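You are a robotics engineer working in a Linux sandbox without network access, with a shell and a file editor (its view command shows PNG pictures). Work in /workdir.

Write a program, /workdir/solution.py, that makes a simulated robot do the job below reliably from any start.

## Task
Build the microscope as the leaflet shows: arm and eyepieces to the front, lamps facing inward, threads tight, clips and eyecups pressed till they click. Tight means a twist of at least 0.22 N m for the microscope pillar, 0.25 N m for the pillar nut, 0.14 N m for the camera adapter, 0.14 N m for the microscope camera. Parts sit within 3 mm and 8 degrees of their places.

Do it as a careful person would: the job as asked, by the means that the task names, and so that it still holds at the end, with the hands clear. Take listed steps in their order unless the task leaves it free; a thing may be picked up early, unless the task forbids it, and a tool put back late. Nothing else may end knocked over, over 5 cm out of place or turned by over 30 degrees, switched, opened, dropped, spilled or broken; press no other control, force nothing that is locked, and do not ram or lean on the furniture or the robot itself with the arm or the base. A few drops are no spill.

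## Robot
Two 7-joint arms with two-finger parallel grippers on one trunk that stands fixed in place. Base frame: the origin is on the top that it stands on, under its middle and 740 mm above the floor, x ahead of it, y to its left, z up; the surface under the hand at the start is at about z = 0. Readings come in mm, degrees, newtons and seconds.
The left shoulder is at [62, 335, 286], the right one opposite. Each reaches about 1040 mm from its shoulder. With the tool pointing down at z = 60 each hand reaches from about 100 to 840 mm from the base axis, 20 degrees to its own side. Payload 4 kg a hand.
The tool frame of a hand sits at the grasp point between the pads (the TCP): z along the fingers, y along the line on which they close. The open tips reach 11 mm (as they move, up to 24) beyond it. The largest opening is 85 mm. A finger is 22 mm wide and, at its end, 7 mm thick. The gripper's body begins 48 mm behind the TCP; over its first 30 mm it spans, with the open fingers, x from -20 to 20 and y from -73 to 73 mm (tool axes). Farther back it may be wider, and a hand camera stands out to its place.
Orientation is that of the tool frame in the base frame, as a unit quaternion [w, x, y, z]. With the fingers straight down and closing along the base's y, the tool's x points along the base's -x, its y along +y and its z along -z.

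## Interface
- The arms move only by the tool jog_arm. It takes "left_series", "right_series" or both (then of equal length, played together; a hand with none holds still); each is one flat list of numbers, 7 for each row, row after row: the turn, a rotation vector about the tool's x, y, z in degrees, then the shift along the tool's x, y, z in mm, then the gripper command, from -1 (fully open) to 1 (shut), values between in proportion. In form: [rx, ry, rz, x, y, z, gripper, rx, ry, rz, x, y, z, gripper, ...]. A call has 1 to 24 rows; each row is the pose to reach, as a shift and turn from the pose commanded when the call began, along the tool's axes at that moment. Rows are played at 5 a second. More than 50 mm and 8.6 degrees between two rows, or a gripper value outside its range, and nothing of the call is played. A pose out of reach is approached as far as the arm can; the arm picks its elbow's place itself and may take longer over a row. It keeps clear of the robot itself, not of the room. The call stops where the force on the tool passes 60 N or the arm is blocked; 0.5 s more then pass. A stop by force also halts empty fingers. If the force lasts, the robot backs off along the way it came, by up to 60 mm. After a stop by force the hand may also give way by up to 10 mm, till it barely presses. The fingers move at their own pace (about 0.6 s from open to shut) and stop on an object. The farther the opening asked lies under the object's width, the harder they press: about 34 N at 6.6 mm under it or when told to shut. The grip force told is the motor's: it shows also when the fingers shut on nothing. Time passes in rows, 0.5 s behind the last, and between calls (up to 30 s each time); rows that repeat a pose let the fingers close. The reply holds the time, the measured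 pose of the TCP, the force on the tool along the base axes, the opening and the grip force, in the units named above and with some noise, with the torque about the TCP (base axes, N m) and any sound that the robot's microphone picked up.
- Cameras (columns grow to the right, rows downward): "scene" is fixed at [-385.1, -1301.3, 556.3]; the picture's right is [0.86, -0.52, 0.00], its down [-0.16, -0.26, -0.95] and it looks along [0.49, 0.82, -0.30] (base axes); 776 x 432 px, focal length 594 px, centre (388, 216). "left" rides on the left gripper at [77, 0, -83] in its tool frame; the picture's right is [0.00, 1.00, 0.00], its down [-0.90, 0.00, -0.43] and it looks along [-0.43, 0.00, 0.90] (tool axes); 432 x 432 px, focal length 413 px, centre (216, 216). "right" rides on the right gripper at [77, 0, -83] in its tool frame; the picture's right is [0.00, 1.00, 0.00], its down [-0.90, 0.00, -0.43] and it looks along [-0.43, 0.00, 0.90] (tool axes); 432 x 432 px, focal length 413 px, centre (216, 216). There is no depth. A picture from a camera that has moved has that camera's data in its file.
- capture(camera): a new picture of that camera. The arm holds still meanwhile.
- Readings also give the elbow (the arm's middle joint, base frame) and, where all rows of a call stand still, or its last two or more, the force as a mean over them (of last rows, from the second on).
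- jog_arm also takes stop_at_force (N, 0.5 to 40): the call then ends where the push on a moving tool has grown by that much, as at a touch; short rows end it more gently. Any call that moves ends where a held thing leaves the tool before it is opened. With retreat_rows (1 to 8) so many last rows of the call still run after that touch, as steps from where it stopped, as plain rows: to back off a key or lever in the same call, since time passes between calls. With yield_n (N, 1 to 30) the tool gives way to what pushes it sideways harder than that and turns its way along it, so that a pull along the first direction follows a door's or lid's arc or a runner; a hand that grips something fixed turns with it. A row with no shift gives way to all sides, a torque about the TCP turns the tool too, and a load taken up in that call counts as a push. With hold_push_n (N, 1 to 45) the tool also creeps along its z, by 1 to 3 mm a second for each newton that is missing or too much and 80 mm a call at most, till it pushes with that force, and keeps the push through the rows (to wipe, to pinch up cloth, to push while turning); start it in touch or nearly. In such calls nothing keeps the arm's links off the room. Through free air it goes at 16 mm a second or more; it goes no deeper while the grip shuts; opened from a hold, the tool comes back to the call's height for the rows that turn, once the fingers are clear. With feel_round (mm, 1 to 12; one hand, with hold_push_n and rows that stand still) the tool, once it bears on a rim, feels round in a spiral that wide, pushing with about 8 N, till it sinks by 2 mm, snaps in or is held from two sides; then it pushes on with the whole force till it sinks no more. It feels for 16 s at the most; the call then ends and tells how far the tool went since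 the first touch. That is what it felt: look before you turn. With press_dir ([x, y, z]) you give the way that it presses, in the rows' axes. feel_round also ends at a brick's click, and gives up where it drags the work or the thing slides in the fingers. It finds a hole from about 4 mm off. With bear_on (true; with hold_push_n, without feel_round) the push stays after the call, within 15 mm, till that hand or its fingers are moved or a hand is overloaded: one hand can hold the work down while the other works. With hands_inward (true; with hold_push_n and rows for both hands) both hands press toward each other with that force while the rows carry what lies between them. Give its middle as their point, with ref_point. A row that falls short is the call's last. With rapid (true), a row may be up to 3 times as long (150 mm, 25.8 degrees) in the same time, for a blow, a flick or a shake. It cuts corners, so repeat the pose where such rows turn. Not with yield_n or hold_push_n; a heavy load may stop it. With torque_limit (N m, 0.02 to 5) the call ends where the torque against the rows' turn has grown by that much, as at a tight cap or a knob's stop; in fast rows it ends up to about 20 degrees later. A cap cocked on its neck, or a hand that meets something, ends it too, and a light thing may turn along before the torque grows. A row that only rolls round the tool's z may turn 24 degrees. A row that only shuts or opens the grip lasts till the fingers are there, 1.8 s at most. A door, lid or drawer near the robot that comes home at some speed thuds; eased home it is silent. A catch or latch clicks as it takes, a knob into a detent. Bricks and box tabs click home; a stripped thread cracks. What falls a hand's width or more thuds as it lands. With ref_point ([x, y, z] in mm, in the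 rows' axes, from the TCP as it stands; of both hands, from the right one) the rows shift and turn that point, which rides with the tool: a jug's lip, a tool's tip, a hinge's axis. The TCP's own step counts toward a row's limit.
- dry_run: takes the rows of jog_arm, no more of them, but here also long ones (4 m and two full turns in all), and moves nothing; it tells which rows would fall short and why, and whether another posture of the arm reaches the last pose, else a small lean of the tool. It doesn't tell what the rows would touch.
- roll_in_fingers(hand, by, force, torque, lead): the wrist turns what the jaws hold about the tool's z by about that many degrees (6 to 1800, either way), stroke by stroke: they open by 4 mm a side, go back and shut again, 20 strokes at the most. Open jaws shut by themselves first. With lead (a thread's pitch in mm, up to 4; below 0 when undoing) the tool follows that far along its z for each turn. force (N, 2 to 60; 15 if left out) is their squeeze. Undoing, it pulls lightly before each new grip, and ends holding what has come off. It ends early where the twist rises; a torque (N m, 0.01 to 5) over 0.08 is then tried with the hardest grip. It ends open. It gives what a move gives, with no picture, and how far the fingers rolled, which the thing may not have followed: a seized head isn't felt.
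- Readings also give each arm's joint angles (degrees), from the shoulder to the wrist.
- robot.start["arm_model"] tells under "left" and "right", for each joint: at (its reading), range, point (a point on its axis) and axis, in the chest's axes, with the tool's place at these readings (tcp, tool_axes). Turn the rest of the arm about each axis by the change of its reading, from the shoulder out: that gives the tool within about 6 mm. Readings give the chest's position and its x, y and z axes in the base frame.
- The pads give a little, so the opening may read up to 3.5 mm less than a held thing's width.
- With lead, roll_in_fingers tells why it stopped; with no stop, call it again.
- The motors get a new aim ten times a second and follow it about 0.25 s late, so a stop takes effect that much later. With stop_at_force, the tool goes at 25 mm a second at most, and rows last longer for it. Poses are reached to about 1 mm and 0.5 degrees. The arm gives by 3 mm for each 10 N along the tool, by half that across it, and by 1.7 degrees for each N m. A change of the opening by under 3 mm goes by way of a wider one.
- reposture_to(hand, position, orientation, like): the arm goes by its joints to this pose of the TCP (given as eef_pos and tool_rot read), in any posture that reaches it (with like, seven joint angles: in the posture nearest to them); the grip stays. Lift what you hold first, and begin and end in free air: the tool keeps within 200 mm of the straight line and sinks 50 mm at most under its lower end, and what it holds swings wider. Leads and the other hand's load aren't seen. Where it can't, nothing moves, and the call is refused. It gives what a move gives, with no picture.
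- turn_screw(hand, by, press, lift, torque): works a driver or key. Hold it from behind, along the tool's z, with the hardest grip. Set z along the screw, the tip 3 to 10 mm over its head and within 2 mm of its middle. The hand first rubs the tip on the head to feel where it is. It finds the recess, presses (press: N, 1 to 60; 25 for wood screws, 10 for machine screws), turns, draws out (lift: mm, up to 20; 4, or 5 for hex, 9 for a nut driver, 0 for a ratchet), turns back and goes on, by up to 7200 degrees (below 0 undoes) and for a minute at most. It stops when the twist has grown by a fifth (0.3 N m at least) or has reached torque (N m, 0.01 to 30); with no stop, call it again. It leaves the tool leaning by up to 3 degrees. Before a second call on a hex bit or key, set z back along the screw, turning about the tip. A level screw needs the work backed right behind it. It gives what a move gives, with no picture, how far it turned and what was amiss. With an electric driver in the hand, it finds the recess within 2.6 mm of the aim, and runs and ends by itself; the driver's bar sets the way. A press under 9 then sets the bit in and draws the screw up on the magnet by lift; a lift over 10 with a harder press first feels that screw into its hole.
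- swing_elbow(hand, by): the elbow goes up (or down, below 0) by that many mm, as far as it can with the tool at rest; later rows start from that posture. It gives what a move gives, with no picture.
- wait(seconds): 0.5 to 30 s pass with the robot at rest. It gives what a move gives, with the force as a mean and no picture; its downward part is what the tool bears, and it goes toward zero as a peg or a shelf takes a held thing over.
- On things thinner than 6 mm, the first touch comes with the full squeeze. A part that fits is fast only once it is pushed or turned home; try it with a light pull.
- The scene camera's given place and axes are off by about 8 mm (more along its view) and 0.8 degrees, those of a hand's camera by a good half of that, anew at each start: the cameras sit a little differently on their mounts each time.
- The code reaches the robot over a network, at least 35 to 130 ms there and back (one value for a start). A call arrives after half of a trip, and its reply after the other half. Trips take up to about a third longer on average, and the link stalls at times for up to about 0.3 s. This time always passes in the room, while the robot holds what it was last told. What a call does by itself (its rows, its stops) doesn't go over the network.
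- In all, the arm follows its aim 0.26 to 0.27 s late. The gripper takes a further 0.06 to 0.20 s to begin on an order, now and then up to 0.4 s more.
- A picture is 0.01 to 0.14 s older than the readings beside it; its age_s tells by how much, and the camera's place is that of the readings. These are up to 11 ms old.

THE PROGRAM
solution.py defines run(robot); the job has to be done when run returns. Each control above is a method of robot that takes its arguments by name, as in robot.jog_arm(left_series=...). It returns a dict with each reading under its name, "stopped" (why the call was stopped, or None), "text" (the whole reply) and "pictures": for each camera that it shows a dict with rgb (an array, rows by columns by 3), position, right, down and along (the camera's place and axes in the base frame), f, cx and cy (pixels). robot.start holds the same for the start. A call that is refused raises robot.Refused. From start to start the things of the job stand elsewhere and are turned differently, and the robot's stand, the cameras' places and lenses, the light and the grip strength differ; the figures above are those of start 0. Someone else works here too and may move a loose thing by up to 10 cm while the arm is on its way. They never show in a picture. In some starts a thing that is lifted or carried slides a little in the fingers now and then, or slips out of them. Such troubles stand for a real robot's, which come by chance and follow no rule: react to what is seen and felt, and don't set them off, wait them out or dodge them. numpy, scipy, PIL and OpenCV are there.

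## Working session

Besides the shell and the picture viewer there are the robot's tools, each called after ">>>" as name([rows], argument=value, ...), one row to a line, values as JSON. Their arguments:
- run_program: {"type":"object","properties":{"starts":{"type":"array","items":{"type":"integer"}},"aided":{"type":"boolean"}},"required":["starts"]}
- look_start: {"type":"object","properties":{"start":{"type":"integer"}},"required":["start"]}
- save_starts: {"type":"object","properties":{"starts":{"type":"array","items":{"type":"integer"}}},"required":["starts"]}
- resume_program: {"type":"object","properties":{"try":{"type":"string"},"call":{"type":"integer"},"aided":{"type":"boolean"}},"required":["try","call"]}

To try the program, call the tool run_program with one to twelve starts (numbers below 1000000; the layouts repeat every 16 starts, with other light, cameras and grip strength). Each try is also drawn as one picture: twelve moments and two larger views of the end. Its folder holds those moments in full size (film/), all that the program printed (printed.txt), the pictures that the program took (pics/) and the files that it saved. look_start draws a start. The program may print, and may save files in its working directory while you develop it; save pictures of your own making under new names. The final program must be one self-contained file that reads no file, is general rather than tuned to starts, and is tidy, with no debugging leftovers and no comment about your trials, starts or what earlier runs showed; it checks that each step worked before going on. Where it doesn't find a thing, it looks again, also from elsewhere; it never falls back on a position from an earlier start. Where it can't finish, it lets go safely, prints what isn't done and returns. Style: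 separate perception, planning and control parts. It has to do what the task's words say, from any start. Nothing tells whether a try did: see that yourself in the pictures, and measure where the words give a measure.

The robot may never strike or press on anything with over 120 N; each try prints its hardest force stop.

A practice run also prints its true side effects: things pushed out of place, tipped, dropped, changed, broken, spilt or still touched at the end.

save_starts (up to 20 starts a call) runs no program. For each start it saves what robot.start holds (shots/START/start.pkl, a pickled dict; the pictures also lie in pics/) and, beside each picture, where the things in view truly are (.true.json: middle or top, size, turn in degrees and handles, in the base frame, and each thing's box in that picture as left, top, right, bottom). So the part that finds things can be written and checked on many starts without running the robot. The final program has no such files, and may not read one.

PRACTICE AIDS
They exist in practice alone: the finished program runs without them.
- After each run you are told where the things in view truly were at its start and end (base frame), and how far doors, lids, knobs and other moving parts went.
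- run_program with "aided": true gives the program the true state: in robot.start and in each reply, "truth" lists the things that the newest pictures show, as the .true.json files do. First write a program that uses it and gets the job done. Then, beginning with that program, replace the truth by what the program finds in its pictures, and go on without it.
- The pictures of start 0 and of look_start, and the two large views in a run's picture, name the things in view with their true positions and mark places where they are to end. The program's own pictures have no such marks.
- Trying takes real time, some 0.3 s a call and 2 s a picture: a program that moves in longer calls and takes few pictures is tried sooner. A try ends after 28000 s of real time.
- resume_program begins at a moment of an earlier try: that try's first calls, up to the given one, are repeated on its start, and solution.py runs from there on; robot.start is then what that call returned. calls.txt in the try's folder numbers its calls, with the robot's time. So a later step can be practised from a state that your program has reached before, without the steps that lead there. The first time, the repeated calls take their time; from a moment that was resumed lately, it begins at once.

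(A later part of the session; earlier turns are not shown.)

```bash
cd /workdir; sed -n 1,300p src/36_finding.py
```

```text
@dataclass(eq=False)
class Part(Body):
    kind: str
    quality: float = 0.0

    @property
    def lean(self):
        return angle_between(self.pose[:3, 2], UP)

    @property
    def plumb(self):
        """Whether it stands square on what bears it, so that its height and its lean are known."""
        return self.lean < 0.5


def usual_pose(kind):
    """How a part stands when it is laid out: in its rack or on the desk."""
    return {'disc': shift(z=12), 'clip': shift(z=6.3), 'lamp': shift(z=3.3) @ turn('y', 3)}.get(kind, np.eye(4))


@lru_cache(maxsize=None)
def resting_poses(kind):
    """The ways in which a part may lie on a flat surface."""
    mesh, poses = MESHES[kind], []
    sideways = [(1, 0, 0)] if SYMMETRY[kind] < 360 else [(0, 1, 0), (0, -1, 0), (1, 0, 0), (-1, 0, 0)]
    for down in [(0, 0, -1), *sideways, (0, 0, 1)]:
        pose = mesh.toppled(np.array(down, float))
        if all(angle_between(pose[2, :3], known[2, :3]) > 20 for known in poses):
            poses.append(shift(*-apply(pose, mesh.mass_centre)[:2]) @ pose)
    return poses[:{'base': 1, 'sleeve': 2, 'collar': 2, 'lamp': 3}.get(kind)]


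class Volume:
    """What some views show at each point of a grid over the desk: the mean likeness to each material,
    and in the last plane whether any of them sees through that point to the desk or to a known thing."""

    CELL, LAYER, LAYERS = 3.0, 5.0, 58

    def __init__(self, views, low, high, known):
        self.low = np.array(low, float)
        self.shape = tuple(np.ceil((high - self.low)[::-1] / self.CELL).astype(int))
        self.planes = np.zeros((self.LAYERS, WOOD + 1, *self.shape), np.uint8)
        self.seen = np.zeros((self.LAYERS, *self.shape), bool)
        images = []
        for view in views:
            clear, heights = view.background(known)
            images.append((np.dstack([view.likeness[..., :WOOD], np.full_like(clear, 255), clear]), heights))
        for layer, planes in enumerate(self.planes):
            z = layer * self.LAYER
            total, clear = np.zeros((*self.shape, WOOD + 1), np.uint16), planes[-1]
            for view, (image, heights) in zip(views, images):
                window, values = self.slice_of(view, cv2.copyTo(image, (heights < z + 4).astype(np.uint8)), z)
                if values is not None:
                    total[window] += values[..., :-1]
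                    clear[window] = np.maximum(clear[window], values[..., -1])
            self.seen[layer] = total[..., -1] > 200
            planes[:WOOD] = (total[..., :-1] * (255 / np.maximum(total[..., -1:], 330, dtype=np.float32))).transpose(2, 0, 1)

    def slice_of(self, view, image, z):
        """The window of the grid that a view covers at a height, and what its image holds there."""
        corners = view.on_plane([[0, 0], [0, 1], [1, 0], [1, 1]] * view.size, z)[:, :2]
        cells = np.clip((corners - self.low) / self.CELL, 0, self.shape[::-1]).astype(int)
        (left, top), (right, bottom) = cells.min(0), cells.max(0)
        if left == right or top == bottom or view.eye[2] < z + 40:
            return None, None
        origin = np.r_[self.low + self.CELL * np.array([left, top]), z]
        lens = np.array([[view.focal, 0, view.centre[0]], [0, view.focal, view.centre[1]], [0, 0, 1]])
        warp = lens @ view.pose[:3, :3].T @ np.c_[self.CELL * np.eye(3)[:, :2], origin - view.eye]
        values = cv2.warpPerspective(image, warp, (int(right - left), int(bottom - top)),
                                     flags=cv2.INTER_LINEAR | cv2.WARP_INVERSE_MAP)
        return np.s_[top:bottom, left:right], values

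    def places(self, mask):
        return self.low + self.CELL * np.argwhere(mask)[:, ::-1]

    def footprints(self, bodies, margin=0):
        """The cells under some bodies."""
        mask = np.zeros(self.shape, np.uint8)
        for body in bodies:
            cells = np.rint((body.cloud[:, :2] - self.low) / self.CELL).astype(np.int32)
            cv2.fillConvexPoly(mask, cv2.convexHull(cells), 1)
        return cv2.distanceTransform(1 - mask, cv2.DIST_L2, 3) <= margin / self.CELL

    def mean_over(self, points, channel=-1):
        """For each place of the grid, the mean of a plane at points that lie so far from it."""
        cells = np.rint(points / [self.CELL, self.CELL, self.LAYER]).astype(int)
        rows, columns = self.shape
        total = np.zeros(self.shape, np.uint16)
        for u, v, layer in cells:
            if abs(u) < columns and abs(v) < rows and layer < self.LAYERS:
                total[max(-v, 0):rows - max(v, 0), max(-u, 0):columns - max(u, 0)] += \
                    self.planes[layer, channel, max(v, 0):rows - max(-v, 0), max(u, 0):columns - max(-u, 0)]
        return total * np.float32(1 / 255 / len(points))

    def candidates(self, kind, rest, allowed, count=15):
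        """The likeliest poses on the allowed cells, with their scores, of a part that lies as in the given pose."""
        patches, shell, core = probes(MESHES[kind], rest)
        strictness = np.clip(120 / (np.ptp(shell[:, 2]) + 5), 1, 6)     # a tall part hides what is round it
        period = SYMMETRY[kind] if rest[2, 2] ** 2 > 0.999 else 360
        yaws = np.linspace(0, period, int(np.radians(period) * np.abs(shell[:, :2]).max() / 7) + 1, endpoint=False)
        best, best_yaw = np.zeros((2, 2, *self.shape), np.float32)
        for yaw in yaws:
            turned, half = turn('z', yaw), int(yaw // 180)
            score = self.mean_over(apply(turned, shell)) ** strictness * (1 - 0.8 * self.mean_over(apply(turned, core)))
            for material, points in patches:
                score *= self.mean_over(apply(turned, points), material) ** (1 / len(patches))
            best_yaw[half, score > best[half]] = yaw
            best[half] = np.maximum(best[half], score * allowed)
        found = []
        while len(found) < count and best.max() > 0.03:
            half, v, u = peak = np.unravel_index(best.argmax(), best.shape)
            found.append((best[peak], shift(*self.low + self.CELL * np.array([u, v])) @ turn('z', best_yaw[peak]) @ rest))
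            cv2.circle(best[half], (int(u), int(v)), 5, 0, -1)
        return found

    def clutter(self, known):
        """Points on the things that aren't known, as high as they may be, and all places that they cover."""
        solid = np.logical_and.accumulate((self.planes[:, -1] < 128) | ~self.seen)
        covered = solid[0] & self.seen[0] & ~self.footprints(known, 12)
        bulky = cv2.morphologyEx(covered.astype(np.uint8), cv2.MORPH_OPEN, np.ones((4, 4), np.uint8))
        heights = cv2.dilate((solid.sum(0) * bulky).astype(np.uint8), np.ones((2, 2), np.uint8)) * self.LAYER
        lowest = cv2.erode(heights, np.ones((7, 7), np.uint8))
        sparse = np.zeros(self.shape, bool)
        sparse[::3, ::3] = True
        layers = [np.insert(self.places(sparse & (heights >= z) & (lowest < z + 10)), 2, z, axis=1)
                  for z in np.arange(10, self.LAYERS * self.LAYER + 1, 10)]
        return np.vstack(layers), self.places(covered | ~self.seen[0])


def probes(mesh, pose):
    """Patches of points on the top of a solid with their materials, points in the air round it, and points in it."""
    points, faces = mesh.scatter(2000)
    points, normals = apply(pose, points), mesh.normals[faces] @ pose[:3, :3].T
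    materials, plan = mesh.materials[faces], cKDTree(points[:, :2])
    cover = np.array([points[close, 2].max() for close in plan.query_ball_point(points[:, :2], 2)])
    order = np.argsort(-points[:, 2])
    highest = order[np.unique(np.floor(points[order, :2] / 2), axis=0, return_index=True)[1]]
    top = np.isin(np.arange(len(points)), highest) & (normals[:, 2] > -0.1) & (cover < points[:, 2] + 4)
    upper = points[:, 2] > points[top, 2].max() - 25
    patches = [(material, points[top & (materials == material) & (upper == high)])
               for material in set(materials) for high in (True, False)]
    patches = [(material, thinned(patch, 30)) for material, patch in patches if len(patch) > 0.08 * top.sum()]
    free = np.all([plan.query((points + distance * normals)[:, :2])[0] > 3.5 for distance in (5.5, 25)], axis=0)
    shell = points + 5.5 * normals
    return patches, thinned(shell[free & (shell[:, 2] > points[:, 2].min())], 70), thinned(points[top] - 2 * UP, 30)


def thinned(items, count):
    return items[np.random.default_rng(0).permutation(len(items))[:count]]


def pixel_index(pixels):
    return tuple(np.rint(pixels).astype(int).T[::-1])


def near(bodies, body, distance=200):
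    """The other bodies within a distance of one."""
    return [other for other in bodies if other is not body
            and np.linalg.norm(other.middle[:2] - body.middle[:2]) < distance + other.mesh.radius]


def colour_match(body, views, known):
    """The share of a body's surface that has the right colour in the views."""
    points, faces = body.mesh.scatter(400)
    points, normals = apply(body.pose, points), body.mesh.normals[faces] @ body.pose[:3, :3].T
    right, total = 0.0, 1e-6
    for view in views:
        pixels, _ = view.project(points)
        weights = (unit(view.eye - points) * normals).sum(1) * view.inside(pixels)
        shown = np.flatnonzero(weights > 0.2)
        shown = shown[~view.hidden(points[shown], [body, *near(known, body), *view.own_parts])]
        materials = body.mesh.materials[faces[shown]]
        likeness = view.likeness[pixel_index(pixels[shown])] / 255
        match = likeness[np.arange(len(shown)), materials]
        mirrored = np.where(materials == CHROME, likeness[:, WOOD] * (normals[shown, 2] < 0.6), 0)
        right += weights[shown] @ np.maximum(match, mirrored)
        total += weights[shown].sum()
    return right / total


def contour_match(body, views, known):
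    """The share of a body's contour that lies on edges of the views, and the share with the background beside it."""
    sums = np.full(3, 1e-6)
    for view in views:
        outline = Outline(body, view, near(known, body), 3)
        if len(outline.index):
            beside = outline.pixels + 3.5 * outline.normals
            behind = view.eye + view.rays(beside) * (outline.depths + 2 * body.mesh.radius)[:, None]
            weights = outline.weights * outline.rim * ~view.hidden(behind, [body, *view.own_parts])
            fitness = outline.nearest(np.zeros(len(weights)), 1.2)[1]
            sums += weights.sum(), weights @ fitness, weights @ view.background(known)[0][pixel_index(beside)] / 255
    return sums[1:] / max(sums[0], 40)


def views_of(body, views, known=(), count=4):
    """The views that show a body best."""
    top = np.r_[body.middle[:2], body.cloud[:, 2].max()]

    def shows(view):
        pixel, depth = view.project(body.middle)
        return depth > 60 and view.inside(pixel, 8) and not view.hidden(top[None], view.own_parts + near(known, body))[0]

    def distance(view):
        pixel, depth = view.project(body.middle)
        return depth * (1 + (np.abs(pixel - view.centre).max() / view.centre[0]) ** 4)

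    return sorted(filter(shows, views), key=distance)[:count]


def examine(kind, pose, views, known, freedom=1.0):
    """Fits a part near a pose and judges how well it explains the views.
    The freedom tells how far its height and its lean may still be off."""
    part = Part(MESHES[kind], pose, kind)
    views, others = views_of(part, views, known), near(known, part)
    turning = 250 / part.mesh.radius if SYMMETRY[kind] or 5 < part.lean < 175 else 0
    freedom *= not part.plumb
    if kind == 'lamp' and part.lean < 10:
        others.append(Body(SOCKET, level_pose(pose)))
    for _ in range(2 if views else 0):
        fit = fit_pose(part, views, [2.5, 2.5, 1.5 * freedom, 2.5 * freedom, 2.5 * freedom, turning], others)
        moved, part.pose = gap(part.pose, fit.pose), fit.pose
        edged, free = contour_match(part, views, known)
        part.quality = np.sqrt(fit.support * edged * free * colour_match(part, views, known))
        part.quality *= 1 - min(3 * sunk_share(part, others), 0.6)
        if part.quality < 0.2 or (moved[0] < 3 and moved[1] < turning + 1):
            break
    part.pose = shift(z=max(-part.cloud[:, 2].min(), 0)) @ part.pose
    return part


def polished(part, views, known):
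    """The part fitted on, free to lean on other things, for as long as that explains the views better."""
    best = part
    for _ in range(4):
        part = examine(part.kind, part.pose @ turn('x', 0.6 * part.plumb), views, known, freedom=2.5)
        if part.quality > best.quality + (0.08 if best.plumb else 0.01):
            best = part
        elif part.quality < best.quality + 0.01:
            break
    return best


def grounded(part, views, known):
    """The pose of a part as it can rest: flat on the desk if nothing is near it, or else let down on what is under it."""
    points = part.cloud
    below = np.vstack([[[0, 0, -99]], *(other.cloud for other in near(known, part, part.mesh.radius))])
    if cKDTree(below).query(points)[0].min() > 6:
        rest = part.mesh.toppled(-part.pose[2, :3])
        tilt = Rotation.align_vectors([UP], [part.pose[:3, :3] @ rest[2, :3]])[0].as_matrix()
        flat = Body(part.mesh, make_pose(tilt @ part.pose[:3, :3], rest[:3, 3]))
        starts = [shift(*(part.middle - flat.middle)[:2] + offset) @ flat.pose for offset in [(0, 0), *ring(3, 4)]]
        flat = max((examine(part.kind, pose, views, known, freedom=0.15) for pose in starts), key=lambda part: part.quality)
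        if flat.quality > 0.7 * part.quality:
            return flat.pose
    columns = cKDTree(below[:, :2]).query_ball_point(points[:, :2], 2.5)
    gaps = [z - below[column, 2][below[column, 2] < z + 3].max(initial=0) for z, column in zip(points[:, 2], columns)]
    return shift(z=-np.clip(min(gaps), 0, 5)) @ part.pose


def sunk_share(part, others):
    """The share of a part that would be in the desk or in other things."""
    points = thinned(part.cloud, 300)
    sunk = points[:, 2] < -2.5
    for other in near(others, part, part.mesh.radius):
        sunk |= other.mesh.depths(apply(inverse(other.pose), points)) > 2.5
    return sunk.mean()


def overlap(part, other):
    """Whether two parts claim much of the same room."""
    small, large = sorted((part.cloud, other.cloud), key=len)
    return (cKDTree(large).query(small, distance_upper_bound=3)[0] < 3).mean() > 0.4


class Relief:
    """The heights of the things round a place, up to a ceiling, and the edges in some views that none of them
    explains.  It serves to find a part that has fallen on to things of its own colour."""

    CELL, SIZE = 2.0, 400
    TILTS = np.array([turn('z', yaw) @ turn('y', lean) @ turn('z', -yaw)
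                      for lean in (0, 9, 18, 27) for yaw in range(0, 360 if lean else 1, 45)])

    def __init__(self, views, known, centre, reach, ceiling):
        self.views, self.known, self.low = views, known, centre[:2] - self.CELL * self.SIZE / 2
        points = np.vstack([body.cloud for body in known])
        points = points[points[:, 2] < ceiling]
        heights = np.zeros((self.SIZE, self.SIZE), np.float32)
        np.maximum.at(heights, self.cells(points), points[:, 2])
        self.heights = cv2.erode(cv2.dilate(heights, np.ones((3, 3))), np.ones((4, 4)))
        places = centre[:2] + np.mgrid[-reach:reach:4, -reach:reach:4].reshape(2, -1).T
        places = np.c_[places, self.heights[self.cells(places)]]
        self.places = places[places[:, 2] > 15]
        self.unexplained = [self.unexplained_edges(view) for view in views]

    def cells(self, points):
        return tuple(np.moveaxis(np.clip((points[..., :2] - self.low) / self.CELL, 0, self.SIZE - 1).astype(int), -1, 0))

    def unexplained_edges(self, view):
```

```bash
cd /workdir; sed -n 301,540p src/36_finding.py; cat overlay.py
```

```text
        steepness = sum(np.square(slope).sum(2) for slope in np.gradient(view.smooth, axis=(0, 1)))
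        plain = np.ones(steepness.shape, np.uint8)
        for body in self.known + view.own_parts:
            flat = body.mesh in (MESHES[kind] for kind in ('base', 'disc', 'arm', 'zoom', 'head'))
            pixels = Outline(body, view, most=2000).pixels if flat else view.project(body.cloud)[0]
            for u, v in pixels[view.inside(pixels, -12)]:
                cv2.circle(plain, (round(u), round(v)), 12 if body in view.own_parts else 4, 0, -1)
        return np.sqrt(blur(plain * steepness / (steepness + 200), 2.5))

    def strangeness(self, points):
        """How near points are to unexplained edges, in all the views."""
        pixels = [np.clip(view.project(points)[0], 0, view.size - 1) for view in self.views]
        return np.mean([image[pixel_index(shown)].T for image, shown in zip(self.unexplained, pixels)], axis=0)

    def draped(self, mesh, rest, places):
        """The poses in which a part sinks lowest at some places, if it may tilt from the way it lies on a plane."""
        poses = self.TILTS @ make_pose(rest[:3, :3], np.zeros(3)) @ shift(*-mesh.mass_centre)
        points = places[:, None, None] + [apply(pose, thinned(mesh.cloud, 120)) for pose in poses]
        lifts = (self.heights[self.cells(points)] - points[..., 2]).max(2)
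        best = (lifts + 3 * np.sqrt(1 - self.TILTS[:, 2, 2])).argmin(1)
        return [shift(*place + lift[index] * UP) @ poses[index] for place, lift, index in zip(places, lifts, best)]

    def guesses(self, kind, count):
        """The poses of a fallen part that best account for the unexplained edges."""
        mesh, poses = MESHES[kind], []
        marks = thinned(mesh.edge_samples[0], 60)
        for rest, yaw in itertools.product(resting_poses(kind), range(0, 360, 10)):
            if not yaw or SYMMETRY[kind] or rest[2, 2] ** 2 < 0.999:
                points = self.places[:, None] + apply(turn('z', yaw) @ rest, marks[:20])
                rough = np.maximum(self.strangeness(points), self.strangeness(points + 10 * UP)).mean(1)
                poses += self.draped(mesh, turn('z', yaw) @ rest, self.places[np.argsort(-rough)[:40]])
        scores = self.strangeness(np.array([apply(pose, marks) for pose in poses])).mean(1)
        return [poses[index] for index in np.argsort(-scores)[:count]]

    def merit(self, part):
        """How well a part explains the views, and edges in them that nothing else does."""
        points = np.vstack([part.middle, *(Outline(part, view, self.known).points for view in self.views)])
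        return part.quality * self.strangeness(points).mean()

    def find(self, kind):
        """A part of a kind that lies here, or None."""
        parts = sorted((examine(kind, pose, self.views, self.known) for pose in self.guesses(kind, 40)), key=self.merit)
        best = max((polished(part, self.views, self.known) for part in parts[-5:]), key=self.merit)
        log('relief', kind, best.middle, best.lean, best.quality, self.merit(best), keep=(best, *self.views))  #DEV
        return best if self.merit(best) > 0.21 and best.quality > Desk.POSSIBLE else None


def find_racks(parts, views):
    """The racks, found from the parts that stand in them."""
    lamps, discs, clips = ([part.pose for part in parts if part.kind == kind and part.lean < 8 and part.pose[2, 3] > least]
                           for kind, least in (('lamp', 1.5), ('disc', 8), ('clip', 5)))
    guesses = [[Body(LAMP_RACK, level_pose(lamp) @ shift(y=-y)) for lamp in lamps for y in SOCKETS],
               [Body(DISC_RACK, shift(*disc[:2, 3]) @ turn('z', heading(clip[:2, 3] - disc[:2, 3]) - heading(post)))
                for disc in discs for clip in clips for post in POSTS
                if abs(np.linalg.norm(clip[:2, 3] - disc[:2, 3]) - np.hypot(*post)) < 5]]
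    racks = []
    for bodies in filter(None, guesses):
        fits = [fit_pose(body, views_of(body, views), [1, 1, 0, 0, 0, 1.5], near(parts, body), body.pose) for body in bodies]
        racks.append(Body(bodies[0].mesh, max(fits, key=lambda fit: fit.support).pose))
    return racks


class Desk:
    """What is known of the desk: the parts, loose or built, the things that stay, and the clutter."""

    LOW, HIGH = np.array([-60, -1050]), np.array([760, 500])
    SURE, LIKELY, POSSIBLE = 0.58, 0.48, 0.36       # how well a part must explain the views

    def __init__(self, shoulders):
        self.fixtures = [Body(MAST, np.eye(4)), *(Body(PEDESTAL, shift(*shoulder[:2])) for shoulder in shoulders)]
        self.racks, self.parts, self.built = [], [], {}
        self.held = None
        self.lost, self.mistakes, self.doubted, self.base_in_doubt = [], [], [], False
        self.clutter, self.covered = np.zeros((0, 3)), np.zeros((0, 2))

    def things(self, without=()):
        return [body for body in self.fixtures + self.racks + self.parts if body not in (*without, self.held)]

    def loose(self):
        return [part for part in self.parts if part not in self.built.values() and part is not self.held]

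    def missing(self):
        wanted = Counter(['base', *(step.kind for step in STEPS)])
        return wanted - Counter(part.kind for part in self.parts)

    def take_stock(self, views):
        """Finds the parts, their racks and the clutter in views of the whole desk."""
        for least, tries in ((self.SURE, 8), (self.LIKELY, 30)):
            self.search(views, self.LOW, self.HIGH, least, tries)
        self.racks += [rack for rack in find_racks(self.loose(), views) if all(rack.mesh is not old.mesh for old in self.racks)]
        for part in self.loose():
            places = self.rack_places(part.kind)
            if places and min(gap(part.pose, place)[0] for place in places) > 6:
                self.parts.remove(part)
        self.search(views, self.LOW, self.HIGH, self.POSSIBLE, 50, fallen=True)
        clutter, self.covered = Volume(views, self.LOW, self.HIGH, self.things()).clutter(self.things())
        self.clutter = clutter[clutter[:, 0] > 110]

    def search_near(self, views, place, reach, hints=()):
        """Looks for the missing parts round a place, also where they were believed to be."""
        low, high = np.maximum(place[:2] - reach, self.LOW), np.minimum(place[:2] + reach, self.HIGH)
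        if not hints:
            self.search(views, low, high, self.SURE + 0.05, 6)
        least = self.LIKELY if len(views) < 2 else self.POSSIBLE - 0.1 * any(map(self.shows_poorly, hints))
        self.search(views, low, high, least, 30, fallen=True, hints=hints)

    def search_on_top(self, views, place, reach, ceiling):
        """Looks for the missing parts on what is built round a place, up to a height."""
        relief = Relief(views, self.things(), place, reach, ceiling)
        for kind in self.missing() if len(views) > 1 else ():
            part = relief.find(kind)
            if part and not any(overlap(part, other) for other in self.loose() + self.mistakes):
                self.parts.append(part)

    def search(self, views, low, high, least, tries, fallen=False, hints=()):
        """Adds the missing parts that show between two corners of the desk."""
        missing, known = self.missing(), self.things()
        if not missing:
            return
        volume, pool = Volume(views, low, high, known), []
        for kind, count in missing.items():
            found, good = [], []
            for pose in [hint.pose for hint in hints if hint.kind == kind] + self.rack_places(kind) \
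                    + self.guesses(volume, kind, fallen)[:tries]:
                found.append(examine(kind, pose, views, known))
                if found[-1].quality > 0.62 and not any(overlap(found[-1], part) for part in good):
                    good.append(found[-1])
                if len(good) == count and not fallen:
                    break
            found.sort(key=lambda part: -part.quality)
            pool += [polished(part, views, known) if fallen and rank < 4 * count and part.quality > 0.15 else part
                     for rank, part in enumerate(found)]
        for part in sorted(pool, key=lambda part: -part.quality * part.mesh.radius ** 0.1 * (1 if part.lean < 135 else 0.8)):
            rivals = self.loose() + [other for other in [*self.built.values(), *self.mistakes] if other.kind == part.kind]
            if (part.quality > least + 0.12 * (part.kind == 'clip') and self.missing()[part.kind]
                    and not any(overlap(part, other) for other in near(rivals, part, 100))):
                self.parts.append(part)
                if part.kind == 'base':
                    self.built['base'] = part
                elif hints and not part.plumb:
                    part.pose = grounded(part, views, known)

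    def racks_of(self, kind):
        return [rack for rack in self.racks if rack.mesh is {'lamp': LAMP_RACK, 'clip': DISC_RACK}.get(kind)]

    def rack_places(self, kind):
        """The poses that a part may have in its rack."""
        places = [shift(y=y) for y in SOCKETS] if kind == 'lamp' else \
            [shift(*post) @ turn('z', yaw) for post in POSTS for yaw in range(0, 360, 20)]
        return [rack.pose @ place @ usual_pose(kind) for rack in self.racks_of(kind) for place in places]

    def guesses(self, volume, kind, fallen):
        """Poses at which a part may be, the likeliest first."""
        base, racks = [self.built['base']] if 'base' in self.built else [], self.racks_of(kind)
        on_base = volume.footprints(base)
        free = ~volume.footprints([part for part in self.things() if isinstance(part, Part) and part not in base
                                   and part.cloud[:, 2].min() < 60 and part.kind != 'disc'] + self.fixtures[1:])
        options = [] if racks else [(usual_pose(kind), free & ~on_base, 1)]
        if fallen:
            regions = (0, ~on_base, 1), (20, on_base, 1), (0, volume.footprints(racks, 45) & ~on_base, 3)
            options += [(shift(z=z) @ pose, free & cells, weight) for pose in resting_poses(kind)
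                        for z, cells, weight in regions if cells.any()]
        found = []
        for rest, allowed, weight in options:
            for score, pose in volume.candidates(kind, rest, allowed, 15 if fallen else 30):
                centre = apply(pose, MESHES[kind].mass_centre)
                raised = any(over(rack, centre) for rack in self.racks) and not np.allclose(rest, usual_pose(kind))
                found.append((score * weight, shift(z=3 if raised else 0) @ pose))
        return [pose for _, pose in sorted(found, key=lambda entry: -entry[0])]

    def review(self, views, wanted=None):
        """Checks the loose parts that the views show well, and forgets those that aren't there any more."""
        for part in self.loose():
            known = self.things([part])
            showing = [view for view in views_of(part, views, known) if part is wanted or shows_well(view, part, known)]
            if showing:
                seen = examine(part.kind, part.pose, showing, known, freedom=0.4)
                strict, lenient = (0.33, 0.2) if part is wanted else (0.2, 0.0)
                if seen.quality < (lenient if self.shows_poorly(part) else strict):
                    self.doubted.append(part.middle)
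                    self.forget(part)
                elif part is wanted or gap(seen.pose, part.pose)[0] > 3 and seen.quality > self.LIKELY:
                    part.pose, part.quality = seen.pose, seen.quality

    def shows_poorly(self, part):
        """Whether a part was doubted before at the place where it has now been found again."""
        return any(np.linalg.norm(part.middle - place) < 10 for place in self.doubted)

    def forget(self, part):
        self.parts.remove(part)
        self.lost.append(part.middle)

    def move_built(self, name, pose):
        """Notes a new pose of a built part, and of all that is built on it."""
        change = pose @ inverse(self.built[name].pose)
        moved = {name}
        for step in STEPS:
            if step.onto in moved and step.name in self.built:
                moved.add(step.name)
        for other in moved:
            self.built[other].pose = change @ self.built[other].pose

    def free_places(self, radius):
        """Places with nothing but the bare desk within a radius."""
        taken = cKDTree(np.vstack([self.covered, *(body.cloud[:, :2] for body in self.things())]))
        grid = np.mgrid[90:600:30, -800:400:30].reshape(2, -1).T.astype(float)
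        return grid[taken.query(grid)[0] > radius]

    def places_near(self, wish, radius, keep_off):
        """Free places for a thing with a radius, well apart and away from some points, first those near a wish."""
        places = []
        for margin, count in ((55, 5), (25, 9)):
            for place in sorted(self.free_places(radius + margin), key=lambda place: np.linalg.norm(place - wish[:2])):
                if (len(places) < count and all(np.linalg.norm(place - other) > 80 for other in places)
                        and all(np.linalg.norm(place - point[:2]) > radius + 110 for point in keep_off)):
                    places.append(place)
        return places

    def back_wall(self):
        """Points that bound the room behind the parts, which the cameras don't look at."""
        x = max([625, *(part.middle[0] for part in self.parts if part is not self.held)]) + 75
        return np.mgrid[x:x + 1, -1100:800:30, 0:720:30].reshape(3, -1).T


def over(body, point):
    local = apply(inverse(body.pose), point)
    return (local[:2] > body.mesh.low[:2]).all() and (local[:2] < body.mesh.high[:2]).all()


def shows_well(view, body, known):
    """Whether a view shows most of a body, and from above."""
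    points = thinned(body.cloud, 60)
    shown = view.inside(view.project(points)[0], 6) & ~view.hidden(points, view.own_parts + near(known, body))
    return shown.mean() > 0.8 and angle_between(view.eye - body.middle, UP) < 48
import pickle as _pk, os as _os, time as _time
np.set_printoptions(precision=2,suppress=True,linewidth=200)
class Watched:
    me=None
    def __init__(s,r): s.r=r; s.n=0; s.start=r.start; s.Refused=r.Refused; s.t=r.start.get('time',0); s.last_text=''; Watched.me=s; s.kept=0; s.t0=_time.time()
    def __getattr__(s,k):
        f=getattr(s.r,k)
        def g(**a):
            s.n+=1; r=f(**a); s.t=r.get('time',s.t); s.last_text=r['text'][-260:]
            if r.get('stopped') and not any(o in a for o in('stop_at_force','torque_limit')): _out('  STOPPED',k,r['stopped'])
            snd=r.get('sound') or r.get('heard')
            if snd: _out('  SOUND',snd)
            return r
        return g
def _fmt(a): return '%.2f'%a if isinstance(a,(float,np.floating)) else str(a)
def _out(*a):
    w=Watched.me
    with open('log.txt','a') as f: f.write('%4d %6.0f '%(w.n,w.t)+' '.join(map(_fmt,a))+'\n')
def _draw(body,v,size=300):
    o=Outline(body,v)
    if not len(o.index): return np.zeros((size,size,3),np.uint8)
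    c=(o.pixels.min(0)+o.pixels.max(0))/2; r=np.ptp(o.pixels,axis=0).max()/2+14; k=size/2/r
    im=cv2.warpAffine(v.rgb[...,::-1].copy(),np.array([[k,0,size/2-k*c[0]],[0,k,size/2-k*c[1]]]),(size,size),flags=cv2.INTER_CUBIC)
    im=(255*(im/255)**.75).astype(np.uint8)
    for p,ff in zip((o.pixels-c)*k+size/2,o.nearest(np.zeros(len(o.index)),1.0)[1]): cv2.circle(im,(int(p[0]*16),int(p[1]*16)),11,(0,255,0) if ff>.3 else (0,0,255),-1,cv2.LINE_AA,4)
    return im
def _kind(mesh): return next((k for k,m in [*MESHES.items(),*LANDMARKS.items()] if m is mesh),None)
def _pack(v):
    own=[(_kind(b.mesh),b.pose,None if _kind(b.mesh) else 2*float(np.abs(b.mesh.quads[:12,:,1]).min())) for b in v.own_parts]
    return dict(jpg=cv2.imencode('.png',v.rgb)[1],told=v.told,pose=v.pose,f=v.focal,side=v.camera,own=own)
def log(*a,keep=None):
    w=Watched.me
    if keep:
        name='k%04d_%d'%(w.n,w.kept); w.kept+=1; a=(*a,name); _os.makedirs('keep',exist_ok=True)
        cv2.imwrite(f'keep/{name}.jpg',np.hstack([_draw(keep[0],v) for v in keep[1:]]))
        _pk.dump(dict(kind=_kind(keep[0].mesh),pose=keep[0].pose,views=[_pack(v) for v in keep[1:]],built=[(n,p.kind,p.pose) for n,p in w.job.desk.built.items()]),open(f'keep/{name}.pkl','wb'))
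    _out(*a)
def log_parts(desk,views,kind=None):
    w=Watched.me; _os.makedirs('keep',exist_ok=True)
    _pk.dump(dict(views=[_pack(v) for v in views],parts=[(p.kind,p.pose,p.quality) for p in desk.parts],racks=[(r.mesh is LAMP_RACK,r.pose) for r in desk.racks]),open('keep/s%04d.pkl'%w.n,'wb'))
    _out('parts; missing',list(desk.missing()),'racks',len(desk.racks),'cpu %.0f'%_time.process_time(),' | '.join('%s %d,%d,%.0f L%d q%.2f'%(p.kind,*p.pose[:3,3],p.lean,p.quality) for p in desk.loose() if kind in(None,p.kind)))
def checkpoint(job,tasks):
    w=Watched.me; d=job.desk; _out('=====',tasks[0][0],'real %.0f cpu %.0f'%(_time.time()-w.t0,_time.process_time())); _os.makedirs('state',exist_ok=True)
    _pk.dump(dict(n=w.n,left=[t[0] for t in tasks],parts=[(p.kind,p.pose,p.quality) for p in d.parts],built={k:d.parts.index(p) for k,p in d.built.items()},racks=[(r.mesh is LAMP_RACK,r.pose) for r in d.racks],
      clutter=d.clutter,covered=d.covered,twists=job.twists,strength=job.planner.strength,hands={k:(h.command,h.mount_error,h.mount) for k,h in job.crew.hands.items()},
      rd={k:v for k,v in job.crew.hands['left'].readings.items() if k not in('pictures','truth')}),open('state/%04d.pkl'%w.n,'wb'))
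    if STOP_AT and STOP_AT in tasks[0][0]: raise Trouble('dev stop')
_State=_pk.load(open(RESUME,'rb')) if RESUME else None
if _State:
    _Hand_init=Hand.__init__
    def _init(s,robot,readings,sounds,side):
        for k,v in _State['rd'].items(): readings.setdefault(k,v)
        robot.start=dict(robot.start,arm_model=_State['rd']['arm_model'],**{'chest position':_State['rd']['chest position']})
        s.robot,s.readings,s.side,s.sounds=robot,readings,side,sounds; s.linkage=Linkage(robot.start,side); s.command,s.mount_error,s.mount=_State['hands'][side]
    Hand.__init__=_init
def resume(job,tasks):
    w=Watched.me; w.job=job; S=_State
    if not S: return False
    d=job.desk; w.n=S['n']; d.parts=[Part(MESHES[k],p,k,q) for k,p,q in S['parts']]; d.built={k:d.parts[i] for k,i in S['built'].items()}
    d.racks=[Body(LAMP_RACK if a else DISC_RACK,p) for a,p in S['racks']]; d.clutter,d.covered=S['clutter'],S['covered']; job.twists=S['twists']; job.planner.strength=S['strength']
    while tasks[0][0]!=S['left'][0]: tasks.pop(0)
    return True
def fail_fast(job):
    w=Watched.me; w.fails=w.__dict__.get('fails',0)+1
    if w.fails>MAX_FAILS: job.clear_away=lambda:None; raise Trouble('dev: too many troubles')
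_print=print
def print(*a):
    _print(*a); _out('PRINT',*a)
def log_plan(t):
    if t is None: return _out('plan NONE')
    g=t.start.grasp; k=t.start.station.part.kind
    _out('plan',k,t.side,'grip',GRIPS[k].index(g.grip) if g.grip in GRIPS[k] else '-','tilt',g.tilt,'az',g.azimuth,'len',float(g.length),'cost',float(t.cost),*(('via',t.end.station.pose[:2,3].round(),'up',t.end.station.pose[2,2]) if t.end.station.fee else ()))
def inject_drop(fitter,pose):
    w=Watched.me; h=fitter.hold; done=w.__dict__.setdefault('dropped',set()); rng=np.random.default_rng(w.n+int(abs(h.hand.pose[0,3])*10))
    if not DROPS or h.part.kind not in DROPS.split(',') or h.part.kind in done: return
    done.add(h.part.kind); r=fitter.crew.route(h.hand,h.hand.pose,h.tool_for(pose),np.vstack([hand_boxes(h.hand.width),load_box(h.part.mesh,h.load)]),loaded=True)
    rows=paced(r,46,8.); n=max(1,int(len(rows)*rng.uniform(.1,.8))); rows=rows[:min(n+3,22)]; org=h.hand.pose; v=h.hand.series(inverse(org)@rows); k=next(iter(v))
    for i in range(max(len(rows)-3,0),len(rows)): v[k][7*i+6]=float(max(1-(h.hand.width+14)/42.5,-1))
    h.hand.call('jog_arm',**v); h.hand.rest(); h.hand.set_opening(0); _out('INJECTED DROP',h.part.kind,h.body.middle.round())
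    raise Trouble('dev drop')
import fcntl as _fc
def _locked(f):
    def g(*a,**k):
        while True:
            for i in range(3):
                h=open('/tmp/stock%d.lock'%i,'w')
                try: _fc.flock(h,_fc.LOCK_EX|_fc.LOCK_NB)
                except OSError: h.close(); continue
                try: return f(*a,**k)
                finally: h.close()
            import select; select.select([],[],[],2)
    return g
Desk.take_stock=_locked(Desk.take_stock)
cv2.setNumThreads(1)
```

```bash
cd /workdir; cat src/70_job.py
```

```text
# ======================================================================
# The job
# ======================================================================

class Job:
    """Follows the leaflet."""

    ATTEMPTS = 12
    PILLAR_GIVE = 60.0      # degrees that the pillar turns on for each N m

    HEAD_START = 3.0        # degrees that the head is set short while it has threads to bear, which drag it along

    # For the parts that can be turned in their seats: how far they may stay askew, and the most twist to use.
    STRAIGHTENING = {'clip': (3.0, 0.15), 'arm': (1.2, 0.6), 'head': (1.5, 0.15)}

    def __init__(self, robot):
        self.crew = Crew(robot)
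        self.desk, self.planner, self.fitter = self.crew.desk, self.crew.planner, Fitter(self.crew)
        self.twists = {}

    def tasks(self):
        """The name of each thing to do, and how to do it."""
        for step in STEPS:
            yield f'fit the {step.name}', partial(self.build, step)
            if step.kind == 'pillar':
                yield 'make sure that the pillar is tight', self.tighten_pillar
            if step.kind == 'clip':
                yield f'straighten the {step.name}', partial(self.straighten, step.name, step.name)
            if step.click:
                yield f'make sure that the {step.name} holds', partial(self.secure, step)
            if step.kind == 'nut':
                yield 'turn the arm to the front', partial(self.straighten, 'focus arm', 'focus arm')
            if step.kind in ('head', 'adapter'):
                yield f'straighten the head by the {step.name}', partial(
                    self.straighten, 'viewing head', step.name, self.HEAD_START, tolerance=2.5)
            if step.kind == 'camera':
                yield 'turn the head to the front', partial(self.straighten, 'viewing head', 'camera')
        yield 'make sure that the arm points to the front', partial(self.straighten, 'focus arm', 'zoom body', tolerance=3.0)
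        yield 'make sure that the head points to the front', partial(self.straighten, 'viewing head', 'camera')

    def run(self):
        tasks = list(self.tasks())
        try:
            if not resume(self, tasks):  #DEV
              self.crew.get_ready(); self.crew.take_stock()  #DEV
            #PROD self.crew.get_ready()
            #PROD self.crew.take_stock()
            while tasks:
                checkpoint(self, tasks)  #DEV
                self.insist(*tasks[0])
                tasks.pop(0)
        except (Trouble, self.crew.refusal) as trouble:
            print(f'Giving up: {trouble}.')
        self.clear_away()
        undone = [name for name, _ in tasks] + [
            f'get the {step.name} tight' for step in STEPS
            if step.name in self.twists and self.twists[step.name] < step.thread.needed]
        log('twists', self.twists)  #DEV
        print(f'Not done: {", ".join(undone)}.' if undone else 'The microscope is built.')

    def insist(self, name, task):
        self.planner.shunned.clear()
        patience = self.ATTEMPTS
        while patience > 0:
            try:
                self.fitter.free_hand()
                if self.desk.base_in_doubt:
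                    self.crew.find_base()
                return task()
            except (Trouble, self.crew.refusal) as trouble:
                print(f'Trying to {name}: {trouble}.')
                patience -= 3 if isinstance(trouble, NotFound) else 1
                fail_fast(self)  #DEV
        raise Trouble(f'could not {name}')

    def clear_away(self):
        for action in (self.fitter.free_hand, *(partial(self.crew.park, hand) for hand in self.crew.hands.values())):
            try:
                action()
            except (Trouble, self.crew.refusal) as trouble:
                print(f'Clearing away: {trouble}.')

    def seat_of(self, step):
        """Where a part is to go.  The arm is set a little short, by as much as the nut will turn the pillar on."""
        lack = max(NUT_THREAD.stages[-1][0] - self.twists.get('pillar', 0), 0)
        short = {'arm': min(0.5 + self.PILLAR_GIVE * lack, 6.5), 'head': self.HEAD_START}.get(step.kind, 0)
        return self.desk.built[step.onto].pose @ turn('z', short) @ step.seat

    def build(self, step):
        fitter, desk = self.fitter, self.desk
        self.crew.sounds.clear()
        part = self.crew.find_in_guide(step, self.seat_of(step)) if desk.missing()[step.kind] else None
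        if desk.missing()[step.kind] or desk.lost:
            self.crew.find_missing()
        goal = self.take_up(step, part) if part else self.bring(step)
        fitter.seat(goal, min(step.rest, fitter.hold.height_over(goal)) if part and step.thread else step.rest)
        if step.click:
            fitter.click(goal)
        if step.thread:
            self.twists[step.name] = fitter.screw(goal, step.thread)
        part = fitter.hold.part
        part.pose = self.seat_of(step) if SYMMETRY[step.kind] != 360 else goal
        if step.kind == 'camera':
            part.pose = level_pose(fitter.hold.body.pose, part.pose[2, 3])
        desk.built[step.name] = part
        fitter.let_go()
        if not (step.thread or self.crew.heard_last('snap', 'click')):
            self.verify(step)

    def bring(self, step):
        """Brings a part into the mouth of its guide; returns the pose in which it is to end.
        A lamp that can't be brought there rightly turned is first set in crosswise, and taken anew."""
        fitter = self.fitter
        for yaws in ((0, 90, 180, 270) if step.kind == 'lamp' else (0,), (0,)):
            seat = self.seat_of(step)
            guides = [Station(seat @ turn('z', yaw), seat[:3, 2] * (step.depth + 15), fee=5.0 * bool(yaw),
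                              threaded=bool(step.thread)) for yaw in yaws]
            transfer = fitter.fetch(step.kind, guides)
            goal = self.insert(step, inverse(seat) @ transfer.goal)
            if transfer.end.station is guides[0]:
                break
            fitter.seat(goal, step.rest)
            fitter.hold.part.pose = goal
            fitter.let_go()
        return goal

    def insert(self, step, spin):
        """Brings the held part into the mouth of its guide, turned from its seat by a spin; returns its goal."""
        fitter = self.fitter
        for offsets in fitter.PROBES:
            views = [fitter.carry(self.seat_of(step) @ spin @ shift(z=step.depth + height)) for height in (65, 30)]
            self.crew.locate(step.onto, views)
            goal = self.seat_of(step) @ spin
            if fitter.enter(goal, step, offsets):
                return goal
            fitter.lift(goal, step.depth + 30)
        self.desk.base_in_doubt = True
        raise Trouble(f'the {step.kind} does not find its opening')

    def take_up(self, step, part):
        """Grips a part that is in its guide already; returns the pose in which it is to end."""
        seat = self.seat_of(step)
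        try:
            self.take_hold(part, GRIPS[step.kind][:1], threaded=bool(step.thread))
            self.fitter.note_load()
        finally:
            if self.desk.held is None:
                self.desk.forget(part)
        return seat @ level_pose(inverse(seat) @ part.pose)

    def take_hold(self, part, grips, threaded=False, sweep=0.0):
        """Grips a part that stays on the microscope, after a look at it, with room to turn it by a sweep."""
        station = Station(part.pose, part.pose[:3, 2], threaded=threaded, part=part, sweep=sweep)
        transfer = self.fitter.choose(partial(self.planner.hold, station, grips), part)
        if transfer is None:
            raise OutOfReach(f'no hand can take hold of the {part.kind}')
        view = self.fitter.approach(transfer)
        for name in [name for name, other in self.desk.built.items() if other is part]:
            self.crew.locate(name, [view], loose=True)
        self.fitter.grip(transfer)

    def verify(self, step):
        """Checks that a part has stayed in its seat, with a second look if the first leaves a doubt."""
        desk, part, view = self.desk, self.desk.built[step.name], self.fitter.last_view
        fit = fit_pose(part, [view], [1, 1, 2, 0.5, 0.5, 3 * bool(SYMMETRY[part.kind])], near(desk.things(), part), part.pose)
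        log('after', to_twist(inverse(part.pose) @ fit.pose), fit.support, round(fit.length), keep=(Body(part.mesh, fit.pose), view))  #DEV
        if fit.support > 0.35 and fit.length > 60 and (inverse(part.pose) @ fit.pose)[2, 3] < 3:
            return
        del desk.built[step.name]
        desk.forget(part)
        found = self.crew.find_in_guide(step, part.pose, 0.3)
        if found is None or (inverse(part.pose) @ found.pose)[2, 3] > 2.5:
            if found:
                desk.forget(found)
            raise Trouble(f'the {step.kind} has not stayed in its seat')
        desk.built[step.name] = found

    def secure(self, step):
        """Presses a part home again if it was heard to pop out of its catch."""
        part = self.desk.built[step.name]
        for _ in range(3):
            if not self.crew.heard_last('pop'):
                return
            self.take_hold(part, GRIPS[step.kind][:1])
            self.fitter.click(part.pose)
            self.fitter.let_go()
        raise Trouble(f'the {step.kind} does not stay in its catch')

    def tighten_pillar(self):
        """Where the fingers have slipped early on the pillar's shaft, its wide foot gives them more leverage."""
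        pillar, twist, stages = self.desk.built['pillar'], self.twists['pillar'], PILLAR_THREAD.stages
        if twist < PILLAR_THREAD.enough:
            with contextlib.suppress(OutOfReach):
                self.take_hold(pillar, (PILLAR_FOOT,), sweep=Fitter.LAST_STROKE)
                self.twists['pillar'] = max(twist, self.fitter.tighten(pillar.pose[:3, 3].copy(), stages))
                self.fitter.let_go()

    def skew_of(self, name):
        """How far a built part is turned from the base's front, counterclockwise, after a look at it."""
        part, base = self.desk.built[name], self.desk.built['base']
        if not self.crew.locate(name, [self.fitter.last_view], loose=True):
            self.crew.locate(name, self.crew.look_round(part.middle, 170 + 2 * part.mesh.radius, (-45, 45)), loose=True)
        log('skew', name, wrap(heading(part.pose[:3, 0]) - heading(base.pose[:3, 0])))  #DEV
        return wrap(heading(part.pose[:3, 0]) - heading(base.pose[:3, 0]))

    def straighten(self, name, handle, aim=0.0, tolerance=None):
        """Turns a built part about its axis till it points to the front, or to an aim beside that.
        The handle is the part itself or one that is fast on it."""
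        part, handle = self.desk.built[name], self.desk.built[handle]
        usual_tolerance, torque = self.STRAIGHTENING[part.kind]
        for _ in range(3):
            skew = self.skew_of(name) - aim
            if abs(skew) < (tolerance or usual_tolerance):
                return
            try:
                self.take_hold(handle, GRIPS[handle.kind][:2], sweep=skew)
            except OutOfReach:
                break
            turned = self.fitter.swivel(part.pose[:3, 3], skew, torque)
            self.desk.move_built(name, part.pose @ turn('z', -turned))
            self.fitter.let_go()
        if abs(self.skew_of(name)) > 6:
            raise Trouble(f'the {name} stays askew')


def run(robot):
    robot = Watched(robot)  #DEV
    Job(robot).run()
```

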